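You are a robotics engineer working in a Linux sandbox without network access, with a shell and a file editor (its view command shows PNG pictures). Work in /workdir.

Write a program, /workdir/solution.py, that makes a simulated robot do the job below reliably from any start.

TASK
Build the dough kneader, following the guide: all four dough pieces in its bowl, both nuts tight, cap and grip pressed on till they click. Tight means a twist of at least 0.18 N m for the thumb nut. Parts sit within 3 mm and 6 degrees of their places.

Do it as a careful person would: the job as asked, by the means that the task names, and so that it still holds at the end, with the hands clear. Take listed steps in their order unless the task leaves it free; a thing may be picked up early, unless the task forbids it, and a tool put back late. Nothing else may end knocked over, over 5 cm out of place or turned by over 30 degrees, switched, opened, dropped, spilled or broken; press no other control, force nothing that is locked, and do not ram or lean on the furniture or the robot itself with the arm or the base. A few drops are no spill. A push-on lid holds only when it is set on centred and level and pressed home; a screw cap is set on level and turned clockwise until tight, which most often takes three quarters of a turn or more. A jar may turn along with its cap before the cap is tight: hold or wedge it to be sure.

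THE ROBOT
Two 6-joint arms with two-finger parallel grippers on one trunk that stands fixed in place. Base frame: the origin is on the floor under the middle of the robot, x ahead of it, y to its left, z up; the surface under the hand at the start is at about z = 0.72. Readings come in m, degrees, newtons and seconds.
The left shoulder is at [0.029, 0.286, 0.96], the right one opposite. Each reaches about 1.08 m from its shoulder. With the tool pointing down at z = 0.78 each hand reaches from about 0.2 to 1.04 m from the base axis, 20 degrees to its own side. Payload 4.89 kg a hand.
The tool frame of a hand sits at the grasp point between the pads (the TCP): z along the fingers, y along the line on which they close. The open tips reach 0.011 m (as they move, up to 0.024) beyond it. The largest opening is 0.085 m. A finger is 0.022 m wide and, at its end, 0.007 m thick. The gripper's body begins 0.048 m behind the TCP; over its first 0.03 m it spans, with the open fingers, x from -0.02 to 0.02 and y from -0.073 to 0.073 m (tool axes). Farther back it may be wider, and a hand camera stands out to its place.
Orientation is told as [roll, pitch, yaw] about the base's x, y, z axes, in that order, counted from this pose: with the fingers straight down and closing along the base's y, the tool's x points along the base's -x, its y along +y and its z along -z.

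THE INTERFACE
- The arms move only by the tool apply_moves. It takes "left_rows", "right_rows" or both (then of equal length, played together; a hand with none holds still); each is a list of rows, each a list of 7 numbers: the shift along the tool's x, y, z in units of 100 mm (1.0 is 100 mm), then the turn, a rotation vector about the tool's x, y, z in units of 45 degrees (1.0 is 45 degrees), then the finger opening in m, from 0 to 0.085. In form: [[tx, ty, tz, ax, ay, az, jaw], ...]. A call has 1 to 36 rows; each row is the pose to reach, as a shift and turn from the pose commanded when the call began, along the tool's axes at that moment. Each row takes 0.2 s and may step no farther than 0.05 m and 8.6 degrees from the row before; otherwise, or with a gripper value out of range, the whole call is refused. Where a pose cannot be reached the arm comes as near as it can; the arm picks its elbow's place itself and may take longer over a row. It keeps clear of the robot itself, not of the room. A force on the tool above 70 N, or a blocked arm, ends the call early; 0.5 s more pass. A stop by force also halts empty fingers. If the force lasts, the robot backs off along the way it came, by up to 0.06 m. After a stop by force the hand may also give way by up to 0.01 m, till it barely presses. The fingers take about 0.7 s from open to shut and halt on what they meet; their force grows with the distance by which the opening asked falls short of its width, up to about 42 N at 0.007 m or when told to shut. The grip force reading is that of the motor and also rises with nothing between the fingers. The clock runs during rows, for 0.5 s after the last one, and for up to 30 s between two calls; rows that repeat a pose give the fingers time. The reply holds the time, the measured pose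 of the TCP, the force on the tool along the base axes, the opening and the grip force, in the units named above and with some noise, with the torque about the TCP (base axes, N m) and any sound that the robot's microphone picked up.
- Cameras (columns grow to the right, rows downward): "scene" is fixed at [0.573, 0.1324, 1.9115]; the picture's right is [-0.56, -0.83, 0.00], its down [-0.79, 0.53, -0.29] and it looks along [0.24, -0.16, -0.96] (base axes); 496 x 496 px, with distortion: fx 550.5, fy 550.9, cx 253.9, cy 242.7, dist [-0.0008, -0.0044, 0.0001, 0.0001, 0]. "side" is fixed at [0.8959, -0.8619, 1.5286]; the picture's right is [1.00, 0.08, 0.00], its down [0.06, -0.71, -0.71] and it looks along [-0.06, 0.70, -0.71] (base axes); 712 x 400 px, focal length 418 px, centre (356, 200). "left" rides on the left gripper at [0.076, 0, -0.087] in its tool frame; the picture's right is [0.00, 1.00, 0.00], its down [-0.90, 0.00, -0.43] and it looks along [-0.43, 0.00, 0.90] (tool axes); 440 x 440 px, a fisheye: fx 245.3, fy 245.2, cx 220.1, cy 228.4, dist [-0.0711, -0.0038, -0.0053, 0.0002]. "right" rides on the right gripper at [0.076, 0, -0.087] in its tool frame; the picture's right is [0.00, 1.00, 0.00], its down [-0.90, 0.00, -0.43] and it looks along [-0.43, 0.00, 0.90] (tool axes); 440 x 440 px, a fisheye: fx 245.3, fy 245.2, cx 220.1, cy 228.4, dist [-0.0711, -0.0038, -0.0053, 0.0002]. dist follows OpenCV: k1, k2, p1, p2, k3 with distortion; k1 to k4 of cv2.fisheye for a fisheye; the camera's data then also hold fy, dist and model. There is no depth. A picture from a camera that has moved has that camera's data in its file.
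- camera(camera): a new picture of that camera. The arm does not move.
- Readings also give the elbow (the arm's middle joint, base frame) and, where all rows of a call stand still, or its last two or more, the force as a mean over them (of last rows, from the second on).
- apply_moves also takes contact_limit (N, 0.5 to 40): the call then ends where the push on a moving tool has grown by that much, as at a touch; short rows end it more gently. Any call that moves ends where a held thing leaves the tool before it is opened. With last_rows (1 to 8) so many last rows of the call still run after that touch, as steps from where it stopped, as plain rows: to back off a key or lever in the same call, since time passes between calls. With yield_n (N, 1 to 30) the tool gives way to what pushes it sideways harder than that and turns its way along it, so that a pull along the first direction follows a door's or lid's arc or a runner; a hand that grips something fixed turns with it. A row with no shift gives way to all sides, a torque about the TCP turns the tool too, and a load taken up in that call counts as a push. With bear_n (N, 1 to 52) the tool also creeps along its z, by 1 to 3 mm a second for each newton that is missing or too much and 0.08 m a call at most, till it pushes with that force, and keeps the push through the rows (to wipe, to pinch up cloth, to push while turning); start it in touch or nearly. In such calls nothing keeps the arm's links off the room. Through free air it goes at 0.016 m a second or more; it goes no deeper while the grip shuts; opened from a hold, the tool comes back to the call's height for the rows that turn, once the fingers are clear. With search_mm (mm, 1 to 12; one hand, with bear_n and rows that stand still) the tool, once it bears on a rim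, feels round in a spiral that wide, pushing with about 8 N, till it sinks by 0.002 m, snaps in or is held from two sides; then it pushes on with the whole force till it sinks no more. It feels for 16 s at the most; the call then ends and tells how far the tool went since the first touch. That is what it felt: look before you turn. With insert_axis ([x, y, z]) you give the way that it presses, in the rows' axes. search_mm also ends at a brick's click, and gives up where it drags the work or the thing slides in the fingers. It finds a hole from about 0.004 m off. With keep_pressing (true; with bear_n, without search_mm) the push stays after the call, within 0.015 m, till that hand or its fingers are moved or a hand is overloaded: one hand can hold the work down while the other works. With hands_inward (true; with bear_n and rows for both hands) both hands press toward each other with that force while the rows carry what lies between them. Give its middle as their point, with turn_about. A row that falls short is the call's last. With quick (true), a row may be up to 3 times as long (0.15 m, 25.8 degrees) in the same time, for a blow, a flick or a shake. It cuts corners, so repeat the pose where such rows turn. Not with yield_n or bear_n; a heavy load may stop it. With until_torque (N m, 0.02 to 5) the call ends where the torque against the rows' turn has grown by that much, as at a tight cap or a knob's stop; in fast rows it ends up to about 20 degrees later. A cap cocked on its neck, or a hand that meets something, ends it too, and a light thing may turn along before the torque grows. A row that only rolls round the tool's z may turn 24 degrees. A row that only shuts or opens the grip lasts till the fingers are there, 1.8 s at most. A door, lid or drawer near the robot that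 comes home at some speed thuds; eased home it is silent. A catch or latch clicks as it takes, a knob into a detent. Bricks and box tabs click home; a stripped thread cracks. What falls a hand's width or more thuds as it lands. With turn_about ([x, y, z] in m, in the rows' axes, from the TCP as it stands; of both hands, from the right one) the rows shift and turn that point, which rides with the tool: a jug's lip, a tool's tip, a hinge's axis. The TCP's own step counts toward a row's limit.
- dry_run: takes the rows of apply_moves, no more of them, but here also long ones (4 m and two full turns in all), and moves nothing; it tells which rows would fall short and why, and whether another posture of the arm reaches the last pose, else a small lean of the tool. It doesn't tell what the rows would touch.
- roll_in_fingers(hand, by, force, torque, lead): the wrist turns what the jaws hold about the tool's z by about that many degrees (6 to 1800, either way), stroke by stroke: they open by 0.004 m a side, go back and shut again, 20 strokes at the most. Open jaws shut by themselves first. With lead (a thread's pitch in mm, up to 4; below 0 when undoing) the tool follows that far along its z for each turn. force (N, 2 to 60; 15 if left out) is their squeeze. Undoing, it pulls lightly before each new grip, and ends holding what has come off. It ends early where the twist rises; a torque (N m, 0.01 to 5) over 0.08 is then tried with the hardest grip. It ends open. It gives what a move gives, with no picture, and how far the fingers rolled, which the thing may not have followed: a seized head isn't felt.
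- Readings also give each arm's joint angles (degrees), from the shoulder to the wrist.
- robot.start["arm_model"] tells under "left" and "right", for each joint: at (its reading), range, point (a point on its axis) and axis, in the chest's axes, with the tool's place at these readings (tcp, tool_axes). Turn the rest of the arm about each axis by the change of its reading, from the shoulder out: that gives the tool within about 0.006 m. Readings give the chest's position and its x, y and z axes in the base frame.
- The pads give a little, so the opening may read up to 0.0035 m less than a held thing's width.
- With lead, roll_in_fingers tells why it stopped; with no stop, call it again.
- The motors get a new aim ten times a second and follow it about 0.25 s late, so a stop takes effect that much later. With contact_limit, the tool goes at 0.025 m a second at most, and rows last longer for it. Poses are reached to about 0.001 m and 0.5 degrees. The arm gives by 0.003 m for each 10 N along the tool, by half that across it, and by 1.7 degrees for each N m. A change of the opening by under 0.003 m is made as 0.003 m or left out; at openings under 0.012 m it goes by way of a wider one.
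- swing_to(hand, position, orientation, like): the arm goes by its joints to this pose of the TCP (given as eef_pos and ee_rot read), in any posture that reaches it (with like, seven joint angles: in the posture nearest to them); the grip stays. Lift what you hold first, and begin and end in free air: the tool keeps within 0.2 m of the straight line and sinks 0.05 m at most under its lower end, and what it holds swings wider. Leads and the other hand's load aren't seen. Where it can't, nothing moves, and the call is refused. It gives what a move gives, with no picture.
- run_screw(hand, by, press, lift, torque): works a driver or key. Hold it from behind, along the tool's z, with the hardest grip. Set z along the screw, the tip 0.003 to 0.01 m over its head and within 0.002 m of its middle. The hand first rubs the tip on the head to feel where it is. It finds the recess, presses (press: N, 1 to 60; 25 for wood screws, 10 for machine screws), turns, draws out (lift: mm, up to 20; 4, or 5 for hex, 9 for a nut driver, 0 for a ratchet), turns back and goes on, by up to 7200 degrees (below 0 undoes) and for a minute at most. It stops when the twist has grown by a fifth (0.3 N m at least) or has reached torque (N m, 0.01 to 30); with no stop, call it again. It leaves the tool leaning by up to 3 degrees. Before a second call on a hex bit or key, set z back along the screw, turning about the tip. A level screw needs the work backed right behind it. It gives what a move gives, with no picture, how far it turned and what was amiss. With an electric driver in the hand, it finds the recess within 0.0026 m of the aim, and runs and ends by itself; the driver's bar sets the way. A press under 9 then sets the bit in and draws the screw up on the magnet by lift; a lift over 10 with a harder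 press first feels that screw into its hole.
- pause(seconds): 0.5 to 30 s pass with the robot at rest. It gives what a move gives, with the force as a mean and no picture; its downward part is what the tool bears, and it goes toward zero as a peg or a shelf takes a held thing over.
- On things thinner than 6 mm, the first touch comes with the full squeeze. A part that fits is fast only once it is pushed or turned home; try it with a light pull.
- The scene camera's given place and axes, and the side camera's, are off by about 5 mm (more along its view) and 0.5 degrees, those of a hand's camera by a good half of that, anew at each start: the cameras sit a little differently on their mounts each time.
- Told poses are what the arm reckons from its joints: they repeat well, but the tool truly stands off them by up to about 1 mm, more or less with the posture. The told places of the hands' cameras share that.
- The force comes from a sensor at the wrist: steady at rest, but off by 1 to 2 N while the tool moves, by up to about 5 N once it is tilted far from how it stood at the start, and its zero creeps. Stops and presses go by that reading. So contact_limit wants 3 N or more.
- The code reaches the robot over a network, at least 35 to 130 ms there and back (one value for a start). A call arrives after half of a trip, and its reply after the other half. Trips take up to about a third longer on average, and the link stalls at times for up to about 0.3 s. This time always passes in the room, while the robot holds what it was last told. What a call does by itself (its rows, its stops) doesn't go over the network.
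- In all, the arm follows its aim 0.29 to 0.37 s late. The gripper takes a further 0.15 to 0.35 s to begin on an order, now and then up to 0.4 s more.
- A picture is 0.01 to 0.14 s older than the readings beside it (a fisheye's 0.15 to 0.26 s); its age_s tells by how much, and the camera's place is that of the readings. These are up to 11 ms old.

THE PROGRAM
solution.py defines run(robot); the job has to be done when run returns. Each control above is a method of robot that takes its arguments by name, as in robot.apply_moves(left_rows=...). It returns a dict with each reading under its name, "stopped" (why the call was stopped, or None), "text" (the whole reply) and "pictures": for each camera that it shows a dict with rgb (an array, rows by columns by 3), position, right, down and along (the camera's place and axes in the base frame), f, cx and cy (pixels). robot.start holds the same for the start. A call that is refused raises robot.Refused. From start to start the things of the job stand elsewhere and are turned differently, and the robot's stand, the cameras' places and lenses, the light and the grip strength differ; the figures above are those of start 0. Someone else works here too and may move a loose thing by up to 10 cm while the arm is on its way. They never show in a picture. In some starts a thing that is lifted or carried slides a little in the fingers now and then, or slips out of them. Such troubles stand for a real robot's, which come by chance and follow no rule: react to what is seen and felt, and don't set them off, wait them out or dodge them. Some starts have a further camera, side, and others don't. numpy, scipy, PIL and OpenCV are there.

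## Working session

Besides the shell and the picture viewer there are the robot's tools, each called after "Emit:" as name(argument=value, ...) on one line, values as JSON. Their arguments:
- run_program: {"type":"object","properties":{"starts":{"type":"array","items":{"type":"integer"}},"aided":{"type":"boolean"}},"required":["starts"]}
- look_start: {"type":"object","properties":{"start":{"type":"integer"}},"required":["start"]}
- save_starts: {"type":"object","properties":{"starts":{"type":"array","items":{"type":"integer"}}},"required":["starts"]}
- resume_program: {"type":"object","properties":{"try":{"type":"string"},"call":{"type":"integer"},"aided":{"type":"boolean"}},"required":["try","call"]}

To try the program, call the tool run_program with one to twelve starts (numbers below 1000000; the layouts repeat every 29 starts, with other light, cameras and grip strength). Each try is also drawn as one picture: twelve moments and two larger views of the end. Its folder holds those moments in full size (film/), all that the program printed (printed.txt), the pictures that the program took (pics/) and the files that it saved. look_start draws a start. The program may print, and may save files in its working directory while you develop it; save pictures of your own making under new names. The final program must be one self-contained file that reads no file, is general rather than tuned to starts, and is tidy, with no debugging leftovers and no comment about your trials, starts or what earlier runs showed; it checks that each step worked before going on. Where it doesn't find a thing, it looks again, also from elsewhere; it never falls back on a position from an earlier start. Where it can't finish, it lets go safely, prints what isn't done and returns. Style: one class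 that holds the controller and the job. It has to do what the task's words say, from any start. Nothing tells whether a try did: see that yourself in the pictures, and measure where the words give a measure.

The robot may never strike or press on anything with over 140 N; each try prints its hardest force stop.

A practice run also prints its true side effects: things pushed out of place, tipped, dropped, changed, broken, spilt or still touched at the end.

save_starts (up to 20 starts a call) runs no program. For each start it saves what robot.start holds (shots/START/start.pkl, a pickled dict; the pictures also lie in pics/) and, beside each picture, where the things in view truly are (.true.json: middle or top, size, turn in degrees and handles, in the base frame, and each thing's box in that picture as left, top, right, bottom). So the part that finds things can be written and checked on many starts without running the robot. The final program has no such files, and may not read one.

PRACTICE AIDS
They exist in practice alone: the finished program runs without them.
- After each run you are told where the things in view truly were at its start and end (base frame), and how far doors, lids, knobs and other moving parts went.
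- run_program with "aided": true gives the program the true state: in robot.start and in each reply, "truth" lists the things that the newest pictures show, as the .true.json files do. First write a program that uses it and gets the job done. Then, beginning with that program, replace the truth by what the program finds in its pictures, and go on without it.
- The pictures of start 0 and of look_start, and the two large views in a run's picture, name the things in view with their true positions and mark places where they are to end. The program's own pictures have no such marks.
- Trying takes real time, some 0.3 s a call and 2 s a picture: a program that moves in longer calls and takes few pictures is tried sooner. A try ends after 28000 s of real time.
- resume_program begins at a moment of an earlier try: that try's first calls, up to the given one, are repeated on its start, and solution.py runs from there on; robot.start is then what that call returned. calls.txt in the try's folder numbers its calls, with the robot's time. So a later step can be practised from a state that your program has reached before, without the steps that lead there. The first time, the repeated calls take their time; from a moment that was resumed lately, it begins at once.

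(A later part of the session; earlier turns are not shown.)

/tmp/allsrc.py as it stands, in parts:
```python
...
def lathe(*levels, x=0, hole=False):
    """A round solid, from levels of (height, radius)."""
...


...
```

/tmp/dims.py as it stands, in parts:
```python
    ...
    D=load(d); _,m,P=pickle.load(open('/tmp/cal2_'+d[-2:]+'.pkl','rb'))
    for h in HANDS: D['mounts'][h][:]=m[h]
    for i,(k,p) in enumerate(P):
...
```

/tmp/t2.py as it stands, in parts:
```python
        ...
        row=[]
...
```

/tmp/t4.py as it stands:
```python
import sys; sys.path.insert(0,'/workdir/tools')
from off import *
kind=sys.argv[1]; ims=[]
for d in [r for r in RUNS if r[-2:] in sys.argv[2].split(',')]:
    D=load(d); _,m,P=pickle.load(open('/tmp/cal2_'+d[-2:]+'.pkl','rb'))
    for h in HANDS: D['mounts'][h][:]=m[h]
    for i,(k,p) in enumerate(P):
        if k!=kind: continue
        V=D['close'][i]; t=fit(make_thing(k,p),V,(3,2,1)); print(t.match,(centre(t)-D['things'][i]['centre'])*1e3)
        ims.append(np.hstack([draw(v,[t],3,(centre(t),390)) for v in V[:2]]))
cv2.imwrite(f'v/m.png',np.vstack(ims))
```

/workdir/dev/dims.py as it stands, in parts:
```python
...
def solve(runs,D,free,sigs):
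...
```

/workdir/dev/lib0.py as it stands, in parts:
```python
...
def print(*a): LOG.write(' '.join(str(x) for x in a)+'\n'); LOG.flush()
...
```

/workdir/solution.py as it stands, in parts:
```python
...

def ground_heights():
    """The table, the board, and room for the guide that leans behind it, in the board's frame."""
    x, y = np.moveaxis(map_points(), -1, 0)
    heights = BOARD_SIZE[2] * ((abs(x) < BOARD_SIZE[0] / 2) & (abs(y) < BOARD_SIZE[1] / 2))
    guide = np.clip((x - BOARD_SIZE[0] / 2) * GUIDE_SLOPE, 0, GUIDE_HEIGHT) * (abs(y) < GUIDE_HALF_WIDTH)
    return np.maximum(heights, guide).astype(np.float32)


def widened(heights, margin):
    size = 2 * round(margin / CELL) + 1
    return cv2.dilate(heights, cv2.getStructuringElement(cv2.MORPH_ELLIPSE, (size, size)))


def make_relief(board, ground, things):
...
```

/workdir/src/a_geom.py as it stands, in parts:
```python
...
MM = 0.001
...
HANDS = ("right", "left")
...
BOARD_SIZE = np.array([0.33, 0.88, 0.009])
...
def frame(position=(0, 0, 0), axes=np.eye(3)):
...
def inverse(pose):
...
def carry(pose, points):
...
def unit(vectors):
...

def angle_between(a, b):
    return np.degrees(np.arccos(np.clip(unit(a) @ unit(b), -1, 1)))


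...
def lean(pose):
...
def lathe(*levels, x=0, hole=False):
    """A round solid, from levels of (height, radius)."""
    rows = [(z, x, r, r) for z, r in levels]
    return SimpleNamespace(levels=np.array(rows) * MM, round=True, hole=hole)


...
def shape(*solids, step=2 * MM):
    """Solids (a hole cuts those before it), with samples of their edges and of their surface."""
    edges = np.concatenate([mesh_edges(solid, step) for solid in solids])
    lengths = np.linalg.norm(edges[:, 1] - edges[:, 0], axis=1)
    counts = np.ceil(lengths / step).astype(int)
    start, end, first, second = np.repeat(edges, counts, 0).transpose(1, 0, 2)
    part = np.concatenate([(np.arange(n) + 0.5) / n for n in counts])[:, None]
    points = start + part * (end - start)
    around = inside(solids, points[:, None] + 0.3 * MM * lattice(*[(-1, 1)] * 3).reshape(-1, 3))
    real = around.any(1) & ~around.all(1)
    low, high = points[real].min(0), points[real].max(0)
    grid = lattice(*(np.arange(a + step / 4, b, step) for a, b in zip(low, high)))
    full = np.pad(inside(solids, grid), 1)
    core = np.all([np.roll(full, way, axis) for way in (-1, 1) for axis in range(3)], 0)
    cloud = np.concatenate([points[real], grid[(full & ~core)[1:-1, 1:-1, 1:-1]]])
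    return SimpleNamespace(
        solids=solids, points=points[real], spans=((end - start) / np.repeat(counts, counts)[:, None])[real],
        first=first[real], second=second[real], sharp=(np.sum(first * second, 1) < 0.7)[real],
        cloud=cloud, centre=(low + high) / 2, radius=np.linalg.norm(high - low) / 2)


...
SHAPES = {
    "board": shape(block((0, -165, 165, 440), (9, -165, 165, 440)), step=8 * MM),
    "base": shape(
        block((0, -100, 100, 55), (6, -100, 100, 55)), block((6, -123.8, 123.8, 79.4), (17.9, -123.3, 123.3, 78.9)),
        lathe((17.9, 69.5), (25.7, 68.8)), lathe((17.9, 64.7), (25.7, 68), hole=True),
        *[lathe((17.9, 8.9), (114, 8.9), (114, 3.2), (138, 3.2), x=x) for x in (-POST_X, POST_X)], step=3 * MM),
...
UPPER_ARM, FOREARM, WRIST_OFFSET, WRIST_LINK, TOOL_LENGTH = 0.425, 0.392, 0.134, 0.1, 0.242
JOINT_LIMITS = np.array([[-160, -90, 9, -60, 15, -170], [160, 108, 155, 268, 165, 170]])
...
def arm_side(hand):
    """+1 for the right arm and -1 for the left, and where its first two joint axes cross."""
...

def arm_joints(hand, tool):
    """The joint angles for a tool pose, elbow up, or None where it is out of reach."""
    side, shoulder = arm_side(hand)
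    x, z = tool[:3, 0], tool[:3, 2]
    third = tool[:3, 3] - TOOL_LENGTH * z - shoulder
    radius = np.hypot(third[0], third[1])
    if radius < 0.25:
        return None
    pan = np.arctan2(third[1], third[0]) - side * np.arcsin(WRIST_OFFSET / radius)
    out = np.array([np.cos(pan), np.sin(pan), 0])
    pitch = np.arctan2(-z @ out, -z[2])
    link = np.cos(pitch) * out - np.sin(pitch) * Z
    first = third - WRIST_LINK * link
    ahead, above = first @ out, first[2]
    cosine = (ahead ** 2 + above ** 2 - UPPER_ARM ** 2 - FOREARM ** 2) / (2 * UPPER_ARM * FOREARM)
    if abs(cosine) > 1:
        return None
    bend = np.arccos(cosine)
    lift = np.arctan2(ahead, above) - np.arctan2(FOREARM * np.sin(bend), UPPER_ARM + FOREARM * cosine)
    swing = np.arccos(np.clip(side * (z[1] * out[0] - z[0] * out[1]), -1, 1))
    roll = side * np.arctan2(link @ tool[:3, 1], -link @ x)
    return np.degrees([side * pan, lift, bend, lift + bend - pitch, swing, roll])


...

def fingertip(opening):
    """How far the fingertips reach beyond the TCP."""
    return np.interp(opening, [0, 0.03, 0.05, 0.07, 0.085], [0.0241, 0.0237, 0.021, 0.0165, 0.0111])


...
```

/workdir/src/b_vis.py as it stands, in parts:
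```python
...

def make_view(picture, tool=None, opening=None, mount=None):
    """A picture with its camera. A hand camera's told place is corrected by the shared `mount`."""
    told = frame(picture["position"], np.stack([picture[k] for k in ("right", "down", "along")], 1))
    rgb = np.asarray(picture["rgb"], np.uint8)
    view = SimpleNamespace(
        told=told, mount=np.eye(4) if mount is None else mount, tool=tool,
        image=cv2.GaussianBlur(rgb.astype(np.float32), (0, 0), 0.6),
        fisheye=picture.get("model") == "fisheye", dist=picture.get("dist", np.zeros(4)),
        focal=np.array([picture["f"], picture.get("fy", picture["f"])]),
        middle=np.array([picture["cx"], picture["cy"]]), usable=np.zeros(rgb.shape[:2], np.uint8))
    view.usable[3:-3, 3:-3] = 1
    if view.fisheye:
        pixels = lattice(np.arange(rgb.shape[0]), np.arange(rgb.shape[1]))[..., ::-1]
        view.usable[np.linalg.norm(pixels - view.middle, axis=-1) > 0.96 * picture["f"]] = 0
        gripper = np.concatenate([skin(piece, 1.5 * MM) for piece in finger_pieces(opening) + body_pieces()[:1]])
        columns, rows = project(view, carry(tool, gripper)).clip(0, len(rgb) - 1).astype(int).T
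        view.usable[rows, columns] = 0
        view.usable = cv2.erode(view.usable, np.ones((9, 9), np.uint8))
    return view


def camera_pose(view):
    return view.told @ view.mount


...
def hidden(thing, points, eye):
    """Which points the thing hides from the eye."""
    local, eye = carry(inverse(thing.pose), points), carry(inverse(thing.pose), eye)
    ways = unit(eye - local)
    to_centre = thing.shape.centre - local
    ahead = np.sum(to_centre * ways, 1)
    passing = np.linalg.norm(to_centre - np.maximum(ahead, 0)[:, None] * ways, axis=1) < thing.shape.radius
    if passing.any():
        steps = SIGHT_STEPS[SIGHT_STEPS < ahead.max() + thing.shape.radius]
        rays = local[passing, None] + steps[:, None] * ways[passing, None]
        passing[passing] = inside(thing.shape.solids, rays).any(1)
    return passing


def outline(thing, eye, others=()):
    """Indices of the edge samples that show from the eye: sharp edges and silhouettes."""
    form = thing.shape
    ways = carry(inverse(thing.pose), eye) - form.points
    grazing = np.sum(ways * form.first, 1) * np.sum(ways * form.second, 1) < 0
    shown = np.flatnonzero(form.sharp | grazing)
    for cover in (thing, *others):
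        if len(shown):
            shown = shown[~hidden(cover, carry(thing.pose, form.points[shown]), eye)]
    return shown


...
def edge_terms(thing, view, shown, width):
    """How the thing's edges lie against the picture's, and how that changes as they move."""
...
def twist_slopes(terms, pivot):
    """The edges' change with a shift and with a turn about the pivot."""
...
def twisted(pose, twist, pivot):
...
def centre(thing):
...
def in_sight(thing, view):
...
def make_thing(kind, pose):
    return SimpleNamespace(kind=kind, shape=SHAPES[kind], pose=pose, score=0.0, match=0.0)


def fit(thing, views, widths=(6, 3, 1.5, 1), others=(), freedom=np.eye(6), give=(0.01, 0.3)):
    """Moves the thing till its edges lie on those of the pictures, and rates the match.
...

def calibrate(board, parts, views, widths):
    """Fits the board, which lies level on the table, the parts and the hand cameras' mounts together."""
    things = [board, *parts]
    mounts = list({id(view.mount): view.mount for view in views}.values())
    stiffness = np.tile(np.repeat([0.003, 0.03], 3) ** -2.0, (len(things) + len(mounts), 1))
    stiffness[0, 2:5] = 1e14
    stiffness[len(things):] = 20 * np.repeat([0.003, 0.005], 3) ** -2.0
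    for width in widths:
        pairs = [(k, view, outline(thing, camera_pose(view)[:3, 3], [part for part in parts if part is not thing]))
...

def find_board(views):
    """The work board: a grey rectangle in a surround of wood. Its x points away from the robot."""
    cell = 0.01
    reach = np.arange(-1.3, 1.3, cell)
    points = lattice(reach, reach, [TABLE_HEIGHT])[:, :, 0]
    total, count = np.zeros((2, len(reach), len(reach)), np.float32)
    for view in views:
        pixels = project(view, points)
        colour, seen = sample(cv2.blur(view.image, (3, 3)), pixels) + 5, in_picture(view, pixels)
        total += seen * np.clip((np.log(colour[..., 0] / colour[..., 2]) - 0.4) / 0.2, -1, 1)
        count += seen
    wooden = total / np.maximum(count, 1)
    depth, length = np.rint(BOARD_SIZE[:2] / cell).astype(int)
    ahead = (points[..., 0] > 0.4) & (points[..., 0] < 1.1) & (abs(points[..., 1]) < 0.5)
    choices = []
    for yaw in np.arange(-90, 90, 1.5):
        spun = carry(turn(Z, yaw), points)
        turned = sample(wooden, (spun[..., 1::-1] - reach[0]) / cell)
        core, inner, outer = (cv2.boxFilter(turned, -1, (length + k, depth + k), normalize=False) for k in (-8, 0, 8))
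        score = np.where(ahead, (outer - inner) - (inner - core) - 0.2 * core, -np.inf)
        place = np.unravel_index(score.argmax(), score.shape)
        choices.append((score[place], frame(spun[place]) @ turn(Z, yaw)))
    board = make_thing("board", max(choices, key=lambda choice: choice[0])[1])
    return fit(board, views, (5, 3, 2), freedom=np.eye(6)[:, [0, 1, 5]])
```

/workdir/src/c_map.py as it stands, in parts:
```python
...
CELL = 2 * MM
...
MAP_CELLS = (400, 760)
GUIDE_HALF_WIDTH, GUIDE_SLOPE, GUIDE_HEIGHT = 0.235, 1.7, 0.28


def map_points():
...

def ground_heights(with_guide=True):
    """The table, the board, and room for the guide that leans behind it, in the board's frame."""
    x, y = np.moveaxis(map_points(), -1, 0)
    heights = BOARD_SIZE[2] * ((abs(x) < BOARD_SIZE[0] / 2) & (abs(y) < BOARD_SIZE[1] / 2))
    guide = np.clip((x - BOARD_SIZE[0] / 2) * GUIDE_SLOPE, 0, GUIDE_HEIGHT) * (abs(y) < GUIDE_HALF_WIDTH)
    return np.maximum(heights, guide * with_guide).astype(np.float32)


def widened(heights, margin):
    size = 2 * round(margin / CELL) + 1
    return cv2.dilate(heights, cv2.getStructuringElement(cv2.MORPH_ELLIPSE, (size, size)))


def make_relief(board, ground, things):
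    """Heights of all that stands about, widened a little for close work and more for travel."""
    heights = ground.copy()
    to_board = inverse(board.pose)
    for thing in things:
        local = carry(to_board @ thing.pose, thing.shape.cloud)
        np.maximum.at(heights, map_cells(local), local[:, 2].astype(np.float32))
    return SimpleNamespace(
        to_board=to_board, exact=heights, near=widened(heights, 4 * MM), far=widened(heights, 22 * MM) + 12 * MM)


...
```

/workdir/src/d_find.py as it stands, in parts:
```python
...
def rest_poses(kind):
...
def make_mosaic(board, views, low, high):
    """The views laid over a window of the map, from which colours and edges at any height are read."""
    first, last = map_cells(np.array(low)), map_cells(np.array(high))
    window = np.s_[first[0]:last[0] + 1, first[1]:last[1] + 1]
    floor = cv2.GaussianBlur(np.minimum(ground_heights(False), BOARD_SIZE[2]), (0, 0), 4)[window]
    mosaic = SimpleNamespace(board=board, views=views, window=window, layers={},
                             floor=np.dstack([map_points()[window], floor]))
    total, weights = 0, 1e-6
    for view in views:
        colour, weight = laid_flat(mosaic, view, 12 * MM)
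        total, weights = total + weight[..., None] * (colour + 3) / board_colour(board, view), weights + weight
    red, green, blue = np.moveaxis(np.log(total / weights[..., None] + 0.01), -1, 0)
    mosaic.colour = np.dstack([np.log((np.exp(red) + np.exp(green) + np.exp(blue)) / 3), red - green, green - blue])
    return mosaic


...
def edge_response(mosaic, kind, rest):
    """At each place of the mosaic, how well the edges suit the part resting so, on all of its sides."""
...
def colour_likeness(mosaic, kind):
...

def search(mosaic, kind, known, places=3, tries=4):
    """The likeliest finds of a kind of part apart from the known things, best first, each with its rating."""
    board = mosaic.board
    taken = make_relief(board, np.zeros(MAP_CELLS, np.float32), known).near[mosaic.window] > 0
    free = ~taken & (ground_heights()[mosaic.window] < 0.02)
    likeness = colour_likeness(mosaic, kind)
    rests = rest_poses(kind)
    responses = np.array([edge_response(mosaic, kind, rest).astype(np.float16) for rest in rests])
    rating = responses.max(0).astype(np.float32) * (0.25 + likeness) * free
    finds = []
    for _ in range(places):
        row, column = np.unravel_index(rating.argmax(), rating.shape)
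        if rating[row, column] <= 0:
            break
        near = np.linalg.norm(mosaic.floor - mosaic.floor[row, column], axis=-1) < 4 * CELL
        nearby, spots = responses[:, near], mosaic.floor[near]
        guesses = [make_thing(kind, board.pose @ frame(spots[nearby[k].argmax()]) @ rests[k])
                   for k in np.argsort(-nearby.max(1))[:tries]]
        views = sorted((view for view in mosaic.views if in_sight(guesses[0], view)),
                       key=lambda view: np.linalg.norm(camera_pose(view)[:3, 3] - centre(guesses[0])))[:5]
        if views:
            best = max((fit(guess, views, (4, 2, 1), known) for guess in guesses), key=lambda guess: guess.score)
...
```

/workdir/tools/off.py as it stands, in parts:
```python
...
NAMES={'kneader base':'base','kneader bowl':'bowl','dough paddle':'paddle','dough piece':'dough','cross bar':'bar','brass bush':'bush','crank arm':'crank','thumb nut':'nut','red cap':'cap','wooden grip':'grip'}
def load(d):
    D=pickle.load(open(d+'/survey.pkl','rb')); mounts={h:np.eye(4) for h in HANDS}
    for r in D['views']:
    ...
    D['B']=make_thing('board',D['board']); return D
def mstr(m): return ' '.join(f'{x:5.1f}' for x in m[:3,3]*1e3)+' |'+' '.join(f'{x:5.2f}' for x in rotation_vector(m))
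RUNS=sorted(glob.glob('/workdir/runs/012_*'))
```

View /workdir/v/m.png

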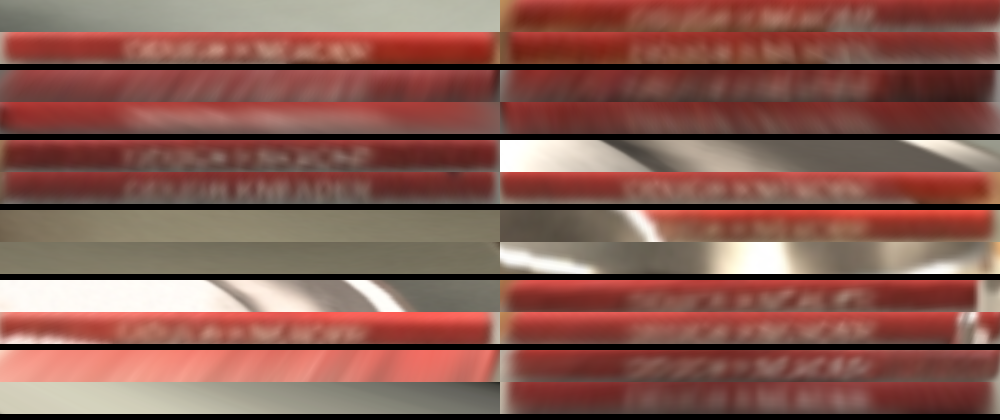

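```bash
cd /workdir && python3 - <<'E'
s=open('src/a_geom.py').read()
a=s.index('def arm_joints'); b=s.index('def fingertip')
s=s[:a]+'''def arm_joints(hand, tools):
    """The joint angles for tool poses, elbow up. Out of reach they are not within the limits."""
    side, shoulder = arm_side(hand)
    x, y, z, position = np.moveaxis(tools[..., :3, :], -1, 0)
    third = position - TOOL_LENGTH * z - shoulder
    radius = np.hypot(third[..., 0], third[..., 1])
    pan = np.arctan2(third[..., 1], third[..., 0]) - side * np.arcsin(WRIST_OFFSET / np.maximum(radius, 0.25))
    out = np.stack([np.cos(pan), np.sin(pan), 0 * pan], -1)
    pitch = np.arctan2(-dot(z, out), -z[..., 2])
    link = np.cos(pitch)[..., None] * out - np.sin(pitch)[..., None] * Z
    first = third - WRIST_LINK * link
    ahead, above = dot(first, out), first[..., 2]
    cosine = (ahead ** 2 + above ** 2 - UPPER_ARM ** 2 - FOREARM ** 2) / (2 * UPPER_ARM * FOREARM)
    bend = np.arccos(np.clip(cosine, -1, 1)) * (radius > 0.25)
    lift = np.arctan2(ahead, above) - np.arctan2(FOREARM * np.sin(bend), UPPER_ARM + FOREARM * cosine)
    swing = np.arccos(np.clip(side * np.cross(out, z)[..., 2], -1, 1))
    roll = side * np.arctan2(dot(link, y), -dot(link, x))
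    return np.degrees(np.stack([side * pan, lift, bend, lift + bend - pitch, swing, roll], -1))


def within_limits(joints):
    return np.all((joints >= JOINT_LIMITS[0]) & (joints <= JOINT_LIMITS[1]), -1)


def reach_to(hand, points):
    return np.linalg.norm((points - arm_side(hand)[1])[..., :2], axis=-1)


def nearer_hand(point):
    return min(HANDS, key=lambda hand: reach_to(hand, point))


'''+s[b:]
s=s.replace('''def angle_between(a, b):
    return np.degrees(np.arccos(np.clip(unit(a) @ unit(b), -1, 1)))
''','''def dot(a, b):
    return np.sum(a * b, -1)


def angle_between(a, b):
    return np.degrees(np.arccos(np.clip(dot(unit(a), unit(b)), -1, 1)))
''')
s=s.replace("np.sum(to_centre * ways, 1)","dot(to_centre, ways)").replace("np.sum(first * second, 1)","dot(first, second)")
open('src/a_geom.py','w').write(s)

s=open('src/b_vis.py').read()
s=s.replace("np.sum(to_centre * ways, 1)","dot(to_centre, ways)").replace("np.sum(ways * form.first, 1) * np.sum(ways * form.second, 1)","dot(ways, form.first) * dot(ways, form.second)")
s=s.replace('''def make_view(picture''','''def make_mount():
    """How a hand's camera truly sits against its told place, and how well that is known."""
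    return SimpleNamespace(pose=np.eye(4), certainty=np.diag(20 * np.repeat([0.003, 0.005], 3) ** -2.0))


def make_view(picture''')
s=s.replace("mount=np.eye(4) if mount is None else mount, tool=tool,","mount=mount or make_mount(),")
s=s.replace("view.told @ view.mount","view.told @ view.mount.pose")
s=s.replace("SimpleNamespace(kind=kind, shape=SHAPES[kind], pose=pose, score=0.0, match=0.0)","SimpleNamespace(\n        kind=kind, shape=SHAPES[kind], pose=pose, score=0.0, match=0.0, hand=None, placed=False, fast=False)")
a=s.index('def calibrate'); b=s.index('def find_board')
s=s[:a]+'''def calibrate(thing, views, widths, others=()):
    """Fits a thing and the mount of the camera that took the views together. The board stays level on the table."""
    mount, moved = views[0].mount, np.zeros(6)
    stiffness = np.zeros((12, 12))
    stiffness[:6, :6], stiffness[6:, 6:] = np.diag(np.repeat([0.003, 0.03], 3) ** -2.0), mount.certainty
    if thing.kind == "board":
        stiffness[2:5, 2:5] = 1e14 * np.eye(3)
    for width in widths:
        shown = [outline(thing, camera_pose(view)[:3, 3], others) for view in views]
        for _ in range(2):
            pivot, normal, pull = centre(thing), stiffness.copy(), -stiffness[:, 6:] @ moved
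            for view, indices in zip(views, shown):
                terms, camera = edge_terms(thing, view, indices, width), camera_pose(view)
                if terms:
                    own = -twist_slopes(terms, camera[:3, 3]) @ np.kron(np.eye(2), camera[:3, :3])
                    slopes = np.hstack([twist_slopes(terms, pivot), own])
                    weighted = slopes.T * terms.support ** 2 * terms.lengths / width
                    normal += weighted @ slopes
                    pull += weighted @ terms.offsets
            twist = np.linalg.solve(normal, pull)
            thing.pose = twisted(thing.pose, twist[:6], pivot)
            mount.pose = mount.pose @ twisted(np.eye(4), twist[6:], np.zeros(3))
            moved += twist[6:]
    mount.certainty = np.linalg.inv(np.linalg.inv(normal)[6:, 6:])


'''+s[b:]
open('src/b_vis.py','w').write(s)

s=open('src/c_map.py').read()
a=s.index('def ground_heights'); b=s.index('def widened')
s=s[:a]+'''def ground_heights():
    """In the board's frame: the floor that parts rest on, room for the guide, and room for clutter further out."""
    x, y = np.moveaxis(map_points(), -1, 0)
    floor = BOARD_SIZE[2] * ((abs(x) < BOARD_SIZE[0] / 2) & (abs(y) < BOARD_SIZE[1] / 2))
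    guide = np.clip((x - BOARD_SIZE[0] / 2) * GUIDE_SLOPE, 0, GUIDE_HEIGHT) * (abs(y) < GUIDE_HALF_WIDTH)
    clutter = np.clip((abs(y) - BOARD_SIZE[1] / 2 - CLUTTER_GAP) * 2.5, 0, CLUTTER_HEIGHT)
    return np.maximum.accumulate([floor, guide, clutter]).astype(np.float32)


FLOOR, BARE_GROUND, WARY_GROUND = ground_heights()


'''+s[b:]
s=s.replace("0.235, 1.7, 0.28\n","0.235, 1.7, 0.28\nCLUTTER_GAP, CLUTTER_HEIGHT = 0.07, 0.12\n")
s=s.replace("widened(heights, 22 * MM) + 12 * MM","widened(heights, 22 * MM) + 15 * MM")
s=s.replace('''def make_relief''','''def lowest(thing):
    return carry(thing.pose, thing.shape.points)[:, 2].min()


def make_relief''')
open('src/c_map.py','w').write(s)

s=open('src/d_find.py').read()
s=s.replace("np.minimum(ground_heights(False), BOARD_SIZE[2])","FLOOR")
a=s.index('def search')
s=s[:a]+'''def best_fit(guesses, views, others):
    """The guess that fits best: all get a rough fit, and the better ones a fine one."""
    guesses = sorted((fit(guess, views, (5, 3), others) for guess in guesses), key=lambda guess: -guess.score)
    return max((fit(guess, views, (2, 1), others) for guess in guesses[:5]), key=lambda guess: guess.score)


def search(mosaic, kind, known, places=4, tries=7):
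    """The likeliest finds of a kind of part apart from the known things, best first, each with its rating."""
    board = mosaic.board
    taken = make_relief(board, BARE_GROUND - FLOOR, known).near[mosaic.window] > 0.008
    likeness = colour_likeness(mosaic, kind)
    rests = rest_poses(kind)
    responses = np.array([edge_response(mosaic, kind, rest).astype(np.float16) for rest in rests])
    rating = responses.max(0).astype(np.float32) * (0.25 + likeness) * ~taken
    finds = []
    for _ in range(places):
        peak = np.unravel_index(rating.argmax(), rating.shape)
        if rating[peak] <= 0:
            break
        apart = np.linalg.norm(mosaic.floor - mosaic.floor[peak], axis=-1)
        nearby, spots, guesses = responses[:, apart < 4 * CELL], mosaic.floor[apart < 4 * CELL], []
        for k in np.argsort(-nearby.max(1)):
            pose = board.pose @ frame(spots[nearby[k].argmax()]) @ rests[k]
            if len(guesses) < tries and all(np.trace(pose[:3, :3].T @ other.pose[:3, :3]) < 2.55 for other in guesses):
                guesses.append(make_thing(kind, pose))
        views = sorted((view for view in mosaic.views if in_sight(guesses[0], view)),
                       key=lambda view: np.linalg.norm(camera_pose(view)[:3, 3] - centre(guesses[0])))[:5]
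        if views:
            finds.append(best_fit(guesses, views, known))
            finds[-1].rating = finds[-1].match * (0.25 + likeness[peak])
        rating[apart < 0.022] = 0
    return sorted(finds, key=lambda find: -find.rating)
'''
open('src/d_find.py','w').write(s)

s=open('tools/off.py').read()
s=s.replace("mounts={h:np.eye(4) for h in HANDS}","mounts={h:make_mount() for h in HANDS}").replace("def mstr(m): return","def mstr(m): m=m.pose; return")
open('tools/off.py','w').write(s)
E
cat > /tmp/det.py <<'E'
import sys; sys.path.insert(0,'/workdir/tools')
from off import *
cv2.setNumThreads(1)
for d in RUNS[int(sys.argv[1])::2]:
    D=load(d); b=D['B']; V=D['survey']
    for h in HANDS:
        vs=[v for v in V if v.mount is D['mounts'][h]]
        if vs: calibrate(make_thing('board',fit(b,V,(12,8,5),freedom=np.eye(6)[:,[0,1,5]]).pose),vs,(8,5,3,2,1.5,1))
    fit(b,V,(3,2,1),freedom=np.eye(6)[:,[0,1,5]])
    ref=pickle.load(open('/tmp/cal2_'+d[-2:]+'.pkl','rb'))[1]
    err=lambda: [mstr(SimpleNamespace(pose=inverse(ref[h])@D['mounts'][h].pose)) for h in HANDS]
    print(d[-2:],err())
    t0=time.time(); M=make_mosaic(b,V,(-0.36,-0.58),(0.25,0.58)); known=[]; out=[]
    for k,n in (('base',1),('bowl',1),('bar',1),('paddle',1),('dough',4),('crank',1),('nut',2),('bush',1),('cap',1),('grip',1)):
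        F=search(M,k,known,n+3); known+=F[:n]; s=k
        for i,f in enumerate(F[:n+1]):
            e,t=min(((np.linalg.norm(centre(f)-t['centre']),t) for t in D['things'] if NAMES[t['name']]==k),key=lambda a:a[0])
            if i>=n-1 or e>0.005: s+=f' {"|" if i==n else ""}{f.rating:.2f}'+(f'[e{e*1e3:.0f} {lean(f.pose):.0f}/{t["tilt"]}]' if i<n and (e>0.005 or (abs(lean(f.pose)-t['tilt'])>10 and k!='dough')) else '')
        out.append(s)
    print('  ','; '.join(out),round(time.time()-t0),flush=True); out=[]
    for i,t in enumerate(D['things']):
        vs=D['close'][i]
        if not vs: continue
        p=min(known,key=lambda f:np.linalg.norm(centre(f)-t['centre'])); oth=[o for o in known if o is not p]
        G=[make_thing(p.kind,p.pose)]
        if p.shape.radius<0.03: G+=[make_thing(p.kind,frame(centre(p)-carry(r,p.shape.centre))@r) for r in rest_poses(p.kind)]
        g=best_fit(G,vs,oth); calibrate(g,vs,(1.5,1),oth); out.append(f'{p.kind} {g.match:.2f}'+(f'[{lean(g.pose):.0f}/{t["tilt"]}]' if abs(lean(g.pose)-t['tilt'])>2.5 else ''))
    print('  ',' '.join(out)); print('  ',err())
E
export OMP_NUM_THREADS=1 OPENBLAS_NUM_THREADS=1; python3 /tmp/det.py 0 > /tmp/o1 & python3 /tmp/det.py 1; wait; cat /tmp/o1
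```

```text
30 ['  0.3  -0.7  -0.1 |-0.05 -0.06 -0.03', '  0.0   0.0   0.0 | 0.00  0.00  0.00']
   base 0.55 |0.35; bowl 0.69 |0.54; bar 0.59 |0.48; paddle 0.61 |0.17; dough 0.44 |0.27; crank 0.59 |0.34; nut 0.48 |0.24; bush 0.49 |0.13; cap 0.69 |0.23; grip 0.49 |0.35 38
   base 0.54 bowl 0.50 paddle 0.52 dough 0.40[17/23] bar 0.67 bush 0.49 crank 0.61 nut 0.64 nut 0.63 cap 0.68 grip 0.57
   ['  0.2  -0.0   0.3 | 0.07 -0.03 -0.02', '  0.0   0.0   0.0 | 0.00  0.00  0.00']
34 ['  0.4   0.9   0.1 | 0.13 -0.05 -0.04', '  0.2   0.3   0.5 | 0.05 -0.08 -0.04']
   base 0.60 |0.29; bowl 0.56 |0.30; bar 0.63 |0.54; paddle 0.59 |0.16; dough 0.32 |0.24; crank 0.56 |0.25; nut 0.34[e2 32/90] |0.25; bush 0.37 |0.13; cap 0.73 |0.22; grip 0.41 |0.23 40
   base 0.57 bowl 0.48 paddle 0.54 dough 0.33[9/34] bar 0.70 bush 0.58 crank 0.54 nut 0.49 nut 0.56 cap 0.72 grip 0.54
   ['  0.2   0.8  -0.0 | 0.13 -0.01 -0.03', '  0.1   0.3   0.4 | 0.05 -0.05 -0.03']
38 ['  0.2  -0.1  -0.1 |-0.05 -0.01 -0.00', ' -0.1  -0.4   0.0 |-0.08 -0.02  0.05']
   base 0.56 |0.35; bowl 0.68 |0.38; bar 0.56 |0.43; paddle 0.54 |0.17; dough 0.54 |0.29; crank 0.60 |0.40; nut 0.64 |0.23; bush 0.52 |0.14; cap 0.63 |0.36; grip 0.47 |0.31 35
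   base 0.57 bowl 0.46 paddle 0.48 dough 0.27[9/33] bar 0.67 bush 0.56 crank 0.48 nut 0.55 nut 0.61 cap 0.64 grip 0.46
   ['  0.0  -0.3  -0.2 |-0.08  0.02  0.01', ' -0.2   0.0   0.2 |-0.01 -0.01  0.06']
43 ['  0.6  -0.1   0.1 | 0.01 -0.08 -0.05', '  0.0  -0.3  -0.1 |-0.11  0.05 -0.09']
   base 0.59 |0.37; bowl 0.69 |0.55; bar 0.62 |0.47; paddle 0.63 |0.13; dough 0.55 |0.20; crank 0.67 |0.29; nut 0.52 |0.26; bush 0.31 |0.13; cap 0.57 |0.35; grip 0.42 |0.24 35
   base 0.57 bowl 0.51 paddle 0.54 dough 0.33[7/0] bar 0.71 bush 0.54 crank 0.58 nut 0.69 nut 0.73 cap 0.67 grip 0.44
   ['  0.2   0.1   0.2 | 0.04 -0.01 -0.03', '  0.0  -0.3  -0.2 |-0.10  0.07 -0.10']
52 ['  0.5  -0.4   0.5 | 0.03 -0.03 -0.06', ' -0.3  -0.4   0.0 |-0.08  0.04 -0.03']
   base 0.61 |0.34; bowl 0.76 |0.58; bar 0.60 |0.48; paddle 0.62 |0.17; dough 0.43 |0.32; crank 0.73 |0.32; nut 0.48 |0.23; bush 0.72 |0.13; cap 0.75 |0.26; grip 0.52 |0.24 38
   base 0.59 bowl 0.55 paddle 0.49 dough 0.28[7/32] bar 0.67 bush 0.68 crank 0.53 nut 0.52 nut 0.68 cap 0.68 grip 0.52
   [' -0.0  -0.3   0.6 | 0.04  0.04 -0.02', ' -0.4  -0.2   0.1 |-0.04  0.05 -0.02']
55 ['  0.8  -0.2   0.1 |-0.01 -0.09  0.00', ' -0.4   0.9  -0.0 | 0.07  0.15 -0.22']
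   base 0.61 |0.33; bowl 0.73 |0.41; bar 0.62 |0.47; paddle 0.69 |0.16; dough 0.55 |0.25; crank 0.56 |0.24; nut 0.50 |0.18; bush 0.74 |0.13; cap 0.61 |0.23; grip 0.50 |0.25 38
   base 0.56 bowl 0.59 paddle 0.53 dough 0.41[2/20] bar 0.63 bush 0.67 crank 0.64 nut 0.53[51/47] nut 0.63 cap 0.68 grip 0.49
   ['  0.4  -0.2   0.2 | 0.00 -0.04  0.03', ' -0.6   0.7  -0.3 | 0.03  0.18 -0.21']
29 ['  0.7  -0.0  -0.3 |-0.07 -0.12 -0.00', '  0.7   0.7  -0.1 | 0.04 -0.15 -0.05']
   base 0.65 |0.48; bowl 0.63 |0.30; bar 0.58 |0.47; paddle 0.64 |0.17; dough 0.47 |0.19; crank 0.78 |0.21; nut 0.30[e3 50/0] |0.29; bush 0.64 |0.16; cap 0.76 |0.29; grip 0.49 |0.25 37
   base 0.58 bowl 0.57 paddle 0.53 dough 0.35[10/0] bar 0.72 bush 0.71 crank 0.53 nut 0.73 nut 0.73 cap 0.72 grip 0.58
   ['  0.2   0.1  -0.3 |-0.04 -0.02  0.02', '  0.6   0.3  -0.4 |-0.01 -0.12 -0.05']
31 ['  0.9  -0.5   0.4 |-0.00 -0.11 -0.06', '  0.4  -0.3   0.2 |-0.06 -0.02 -0.14']
   base 0.70 |0.42; bowl 0.74 |0.49; bar 0.60 |0.49; paddle 0.63 |0.27; dough 0.47 |0.21; crank 0.66 |0.39; nut 0.44[e4 43/90] |0.19; bush 0.72 |0.13; cap 0.78 |0.40; grip 0.50 |0.25 38
   base 0.58 bowl 0.55 paddle 0.52 dough 0.37[7/0] bar 0.75 bush 0.67 crank 0.59 nut 0.69 nut 0.57 cap 0.68 grip 0.49
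   ['  0.2  -0.4   0.3 |-0.00 -0.00 -0.02', '  0.0  -0.3   0.2 |-0.06  0.02 -0.10']
36 ['  0.9   0.5   0.2 | 0.10 -0.10 -0.03', ' -0.0   0.0   0.2 | 0.09  0.03 -0.08']
   base 0.67 |0.50; bowl 0.72 |0.47; bar 0.59 |0.45; paddle 0.60 |0.27; dough 0.54 |0.22; crank 0.63 |0.25; nut 0.54 |0.26; bush 0.31 |0.13; cap 0.72 |0.39; grip 0.55 |0.26 37
   base 0.59 bowl 0.56 paddle 0.49 dough 0.35[3/19] bar 0.74 bush 0.58 crank 0.57 nut 0.60 nut 0.66 cap 0.64 grip 0.52
   ['  0.2   0.3   0.1 | 0.08 -0.00  0.01', ' -0.2  -0.1   0.1 | 0.06  0.06 -0.07']
40 ['  0.4  -0.4   0.0 |-0.02 -0.05  0.00', '  0.1   0.6   0.2 | 0.09 -0.03 -0.03']
   base 0.58 |0.33; bowl 0.76 |0.54; bar 0.58 |0.45; paddle 0.62 |0.13; dough 0.70[e5 2/163] 0.53 |0.26; crank 0.61 |0.26; nut 0.64 |0.23; bush 0.36 |0.12; cap 0.68 |0.31; grip 0.58 |0.39 35
   base 0.56 bowl 0.52 paddle 0.53 dough 0.34[8/0] bar 0.67 bush 0.48 crank 0.51 nut 0.61 nut 0.67 cap 0.68 grip 0.53
   ['  0.0  -0.3   0.2 |-0.01  0.01  0.02', '  0.4   1.2   0.5 | 0.19 -0.05 -0.06']
44 ['  0.2   0.4  -0.1 | 0.05 -0.02  0.04', '  0.6   0.5   0.4 | 0.08 -0.16 -0.00']
   base 0.57 |0.42; bowl 0.58 |0.32; bar 0.56 |0.41; paddle 0.52 |0.15; dough 0.37 |0.28; crank 0.54 |0.26; nut 0.42 |0.21; bush 0.60 |0.12; cap 0.62 |0.32; grip 0.47 |0.22 40
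   base 0.52 bowl 0.51 paddle 0.48 dough 0.34[10/0] bar 0.71 bush 0.60 crank 0.41 nut 0.50 nut 0.64 cap 0.63 grip 0.47
   ['  0.1   0.3  -0.2 | 0.04  0.01  0.04', '  0.6   0.1   0.1 | 0.01 -0.16 -0.01']
53 ['  0.6  -0.3   0.1 | 0.01 -0.04 -0.06', '  0.5   0.3   0.6 | 0.09 -0.05 -0.11']
   base 0.64 |0.38; bowl 0.79 |0.51; bar 0.59 |0.43; paddle 0.60 |0.17; dough 0.53 |0.22; crank 0.75 |0.48; nut 0.70 |0.16; bush 0.40 |0.15; cap 0.72 |0.38; grip 0.54 |0.28 41
   base 0.58 bowl 0.60 paddle 0.55 dough 0.49[13/0] bar 0.75 bush 0.60 crank 0.60 nut 0.61 nut 0.61 cap 0.64 grip 0.54
   [' -0.1  -0.1   0.2 | 0.04  0.05 -0.03', '  0.3   0.5   0.6 | 0.13 -0.02 -0.09']
```

```bash
cd /workdir && sed -i "s/D\['mounts'\]\[h\]\[:\]=m\[h\]/D['mounts'][h].pose=m[h]/" /tmp/t2.py /tmp/t4.py /tmp/dims.py && python3 /tmp/t2.py dough 34,38,43,52,53
```

```text
34 34 [(0.32, 34, 8)] 0.0
38 33 [(0.25, 1, 5)] 0.0
43 0 [(0.34, 40, 3)] 0.0
52 32 [(0.23, -11, 4)] 0.0
53 0 [(0.48, 104, 10)] 0.0
```

View /workdir/v/m_dough.png

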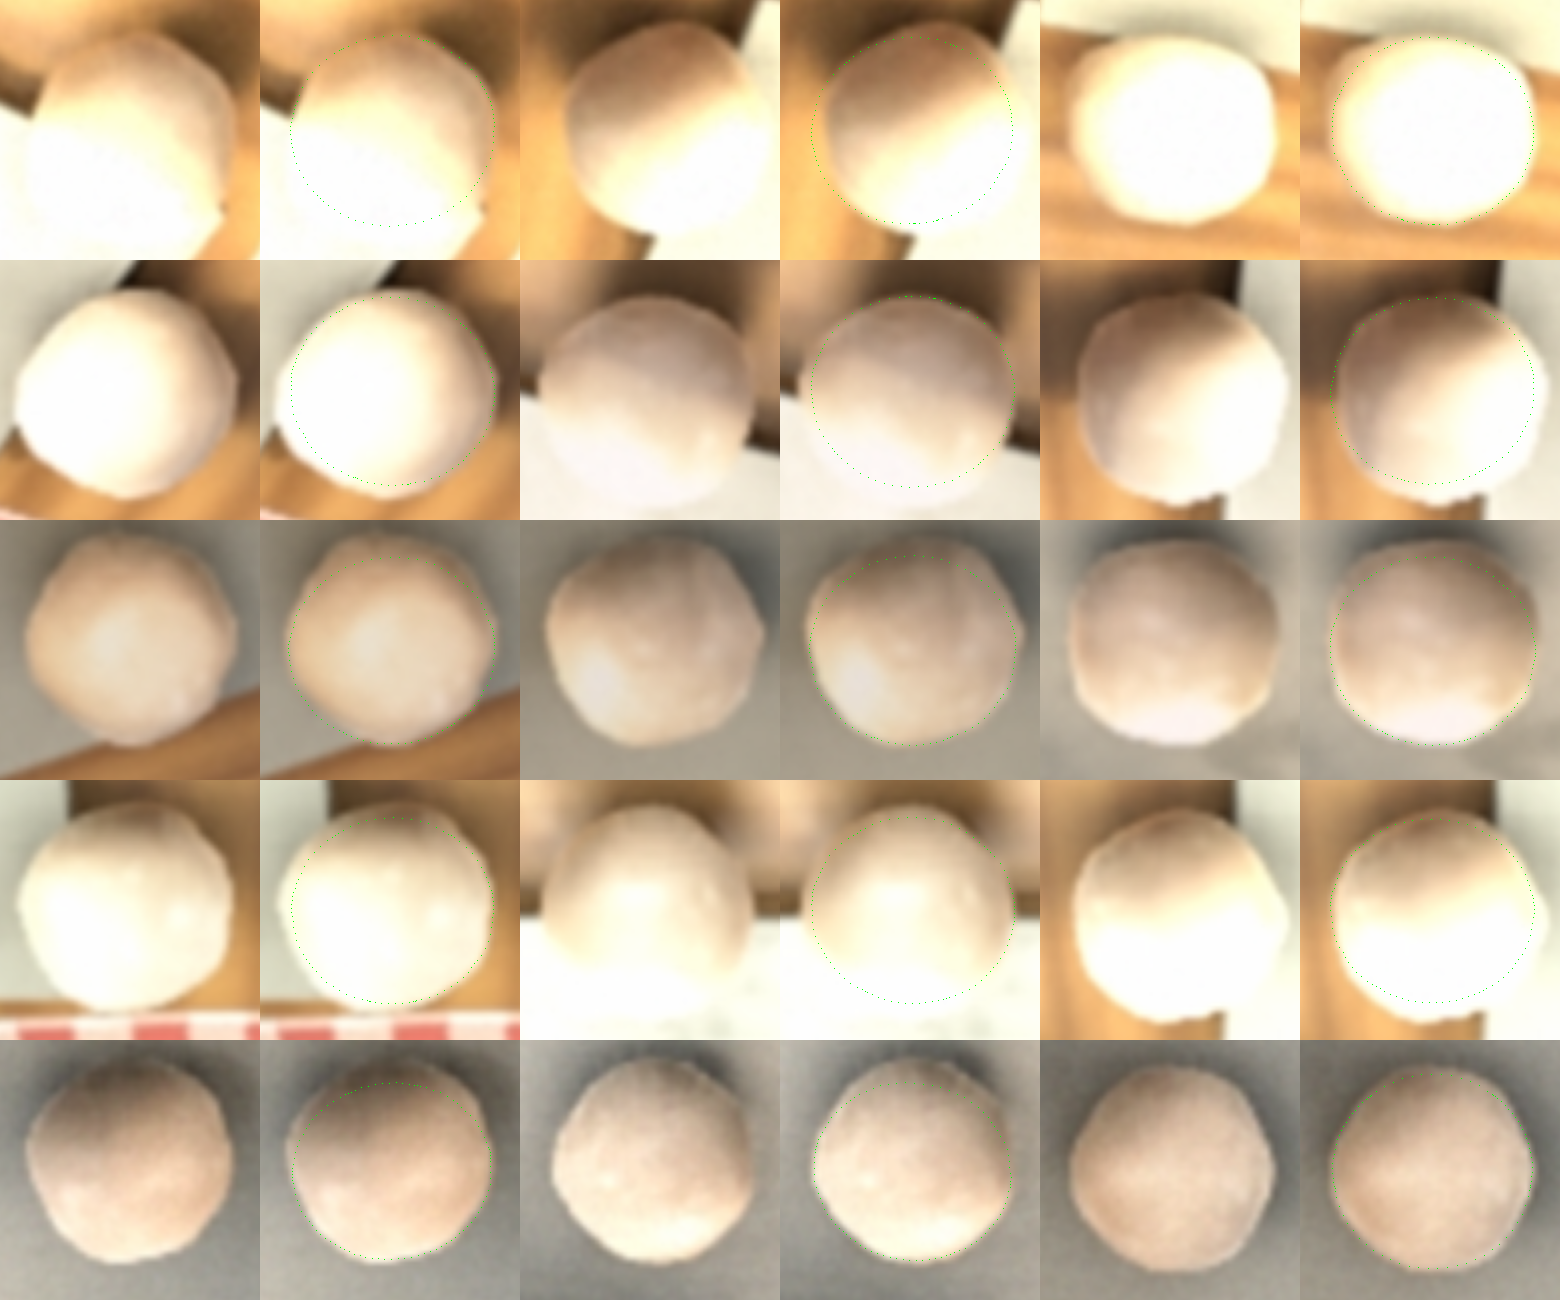

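```bash
cd /workdir && cat > /tmp/t6.py <<'E'
import sys; sys.path.insert(0,'/workdir/tools')
from off import *
DATA=[]
for d in RUNS:
    D=load(d); _,m,P=pickle.load(open('/tmp/cal2_'+d[-2:]+'.pkl','rb'))
    for h in HANDS: D['mounts'][h].pose=m[h]
    for i,(k,p) in enumerate(P):
        if k=='dough' and D['close'][i]: DATA.append((np.array(D['things'][i]['centre']),D['close'][i]))
for r,h in ((19.5,16),(20,17),(20,18),(20,19),(20.5,18),(20.5,19),(20.5,20),(21,19)):
    S=shape(lathe(*[(h-h*np.cos(a),r*np.sin(a)) for a in np.radians(np.arange(10,171,16))])); M=[];E=[]
    for c,V in DATA:
        t=make_thing('dough',frame(c-S.centre)); t.shape=S; fit(t,V,(6,4,3),freedom=np.eye(6)[:,:3]); M.append(t.match); E.append((centre(t)-c)*1e3)
    print(r,h,np.round(M,2).min(),np.mean(M).round(2),np.mean(E,0).round(1),np.std(E,0).round(1))
E
python3 /tmp/t6.py; grep -h -A12 "" runs/011*/calls.txt | head -5; ls runs; ls runs/012_start29; sed -n 1,60p dev/lib0.py
```

```text
19.5 16 0.42 0.52 [ 0.5 -0.5 -0.1] [0.8 0.6 0.8]
20 17 0.44 0.56 [ 0.5 -0.4 -1.1] [0.7 0.5 0.4]
20 18 0.45 0.58 [ 0.5 -0.4 -1.4] [0.7 0.5 0.4]
20 19 0.45 0.59 [ 0.6 -0.4 -1.7] [0.7 0.5 0.4]
20.5 18 0.45 0.59 [ 0.6 -0.3 -1.5] [0.8 0.5 0.5]
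20.5 19 0.46 0.6 [ 0.7 -0.3 -1.8] [0.8 0.5 0.5]
20.5 20 0.46 0.6 [ 0.8 -0.3 -2. ] [0.8 0.5 0.5]
21 19 0.45 0.59 [ 0.8 -0.3 -1.8] [0.9 0.5 0.5]
1 3.3 s apply_moves
2 8.1 s apply_moves
3 8.1 s camera
4 12.5 s apply_moves
5 15.5 s apply_moves
003_start1
004_start3
005_start24
005_start5
006_start3
007_start3
008_start3
009_start3
010_start3
011_start29
011_start30
012_start29
012_start30
012_start31
012_start34
012_start36
012_start38
012_start40
012_start43
012_start44
012_start52
012_start53
012_start55
calls.txt
film
film.png
pics
printed.txt
solution.py
survey.pkl
import numpy as np, cv2, json, time, pickle
from scipy.spatial.transform import Rotation as Rot
R0=np.diag([-1.,1,-1])
def rpy(r,p,y): return Rot.from_euler('xyz',[r,p,y],degrees=True).as_matrix()@R0
class B:
    def __init__(s,robot):
        s.r=robot; s.last=dict(robot.start); s.jaw={'left':0.085,'right':0.085}
    def pose(s,h):
        return np.array(s.last[h+'_eef_pos']), rpy(*s.last[h+'_ee_rot'])
    def call(s,name,**k):
        t=time.time()
        r=getattr(s.r,name)(**k)
        for a,b in r.items(): s.last[a]=b
        return r
    def rows(s,h,p,R=None,jaw=None,step=0.045,ang=8,hold=0):
        p0,R_0=s.pose(h)
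        if R is None: R=R_0
        if jaw is None: jaw=s.jaw[h]
        d=R_0.T@(np.array(p)-p0); rv=Rot.from_matrix(R_0.T@R).as_rotvec(degrees=True)
        n=max(1,int(np.ceil(max(np.linalg.norm(d)/step,np.linalg.norm(rv)/ang))))
        return [list(d*k/n*10)+list(rv*k/n/45)+[jaw] for k in list(range(1,n+1))+[n]*hold]
    def go(s,h,p,R=None,jaw=None,step=0.045,hold=0,**k):
        while True:
            rows=s.rows(h,p,R,jaw,step,hold=hold)
            if jaw is not None: s.jaw[h]=jaw
            r=s.call('apply_moves',**{h+'_rows':rows[:36]},**k)
            if len(rows)<=36 or r['stopped']: break
        q,Rq=s.pose(h)
        print('go',h,np.round(p,4),'err',np.round((q-p)*1000,1),r['stopped'],s.last[h+'_ft_force'],s.last[h+'_gripper_width'],s.last[h+'_joint angles'],list(r.get('pictures',{})))
        return r
    def look(s,h,target,dist,yaw=0,pitch=0):
        R=rpy(0,pitch,yaw)
        cam=np.array(target)-R@np.array([-0.43,0,0.9])*dist
        s.go(h,cam-R@np.array([0.076,0,-0.087]),R)
        return s.call('camera',camera=h)
L1,L2,D4,D5,D6=0.425,0.392,0.134,0.1,0.242
Z=np.array([0,0,1.])
def fk(h,q):
    s=1 if h=='right' else -1; q=np.radians(q); f=s*q[0]
    u=np.array([np.cos(f),np.sin(f),0]); n=np.array([-u[1],u[0],0])
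    S=np.array([0.06,-s*0.42,0.96]); E=S+L1*(np.sin(q[1])*u+np.cos(q[1])*Z); P=E+L2*(np.sin(q[1]+q[2])*u+np.cos(q[1]+q[2])*Z)
    b=q[1]+q[2]-q[3]; e=np.cos(b)*u-np.sin(b)*Z; d0=-np.cos(b)*Z-np.sin(b)*u; W=P+s*D4*n+D5*e
    d=q[4]-np.pi/2; z=np.cos(d)*d0-s*np.sin(d)*n; x=Rot.from_rotvec(s*z*q[5]).apply(-e)
    return W+D6*z,np.stack([x,np.cross(z,x),z],1)
def ik(h,p,R):
    s=1 if h=='right' else -1; z=R[:,2]; rel=p-D6*z-np.array([0.06,-s*0.42,0.96])
    f=np.arctan2(rel[1],rel[0])-s*np.arcsin(D4/np.hypot(*rel[:2]))
    u=np.array([np.cos(f),np.sin(f),0]); n=np.array([-u[1],u[0],0])
    d=np.arcsin(-s*z@n); b=np.arctan2(-z@u,-z[2]); e=np.cos(b)*u-np.sin(b)*Z; P=rel-D5*e
    r,hh=P@u,P[2]; c=(r*r+hh*hh-L1*L1-L2*L2)/(2*L1*L2)
    if abs(c)>1: return None
    q4=np.arccos(c); q2=np.arctan2(r,hh)-np.arctan2(L2*np.sin(q4),L1+L2*c)
    return np.degrees([s*f,q2,q4,q2+q4-b,d+np.pi/2,s*np.arctan2(np.cross(-e,R[:,0])@z,-e@R[:,0])])
def joints(b,h): return np.array(b.last[h+'_joint angles'])[[0,1,3,4,5,6]]
def goj(b,h,p,R,jaw=None,hold=2):
    p=np.array(p,float)
    q1=ik(h,p,R)
    if q1 is None or abs(q1[5])>173: print('unreachable',p,q1); return False
    q0=ik(h,*b.pose(h)); 
    if jaw is not None: b.jaw[h]=jaw
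```

```bash
cd /workdir && grep -h "bear_n\|roll_in" dev/e*.py dev/lib0.py | cut -c1-220 | sort -u | head -12; for f in runs/00[6-9]*/printed.txt runs/010*/printed.txt; do grep -i -m4 "search\|sank\|heard\|felt" $f | cut -c1-420; done; grep -i -B1 -A8 "dough" runs/010*/printed.txt | cut -c1-200 | head -40
```

```text
            r=b.call('roll_in_fingers',hand=h,by=720,lead=1.25,torque=0.25); st(b,h,'roll',r); truth(b,'thumb nut')
        still(b,h,10,bear_n=8,search_mm=3); truth(b,'thumb nut')
        still(b,h,15,bear_n=f); truth(b,'red cap')
    if b.pose(h)[0][2]>0.729+0.025+0.12: still(b,h,10,bear_n=8,search_mm=3)
    still(b,h,10,bear_n=25); truth(b,'brass bush')
    still(b,h,10,bear_n=25); truth(b,'crank arm')
    still(b,h,10,bear_n=8,search_mm=3); truth(b,'brass bush')
    still(b,h,10,bear_n=8,search_mm=3); truth(b,'crank arm');  truth(b,'dough paddle')
    still(b,h,10,bear_n=8,search_mm=3); truth(b,'red cap')
    still(b,h,10,bear_n=8,search_mm=6); truth(b,'dough paddle')
```

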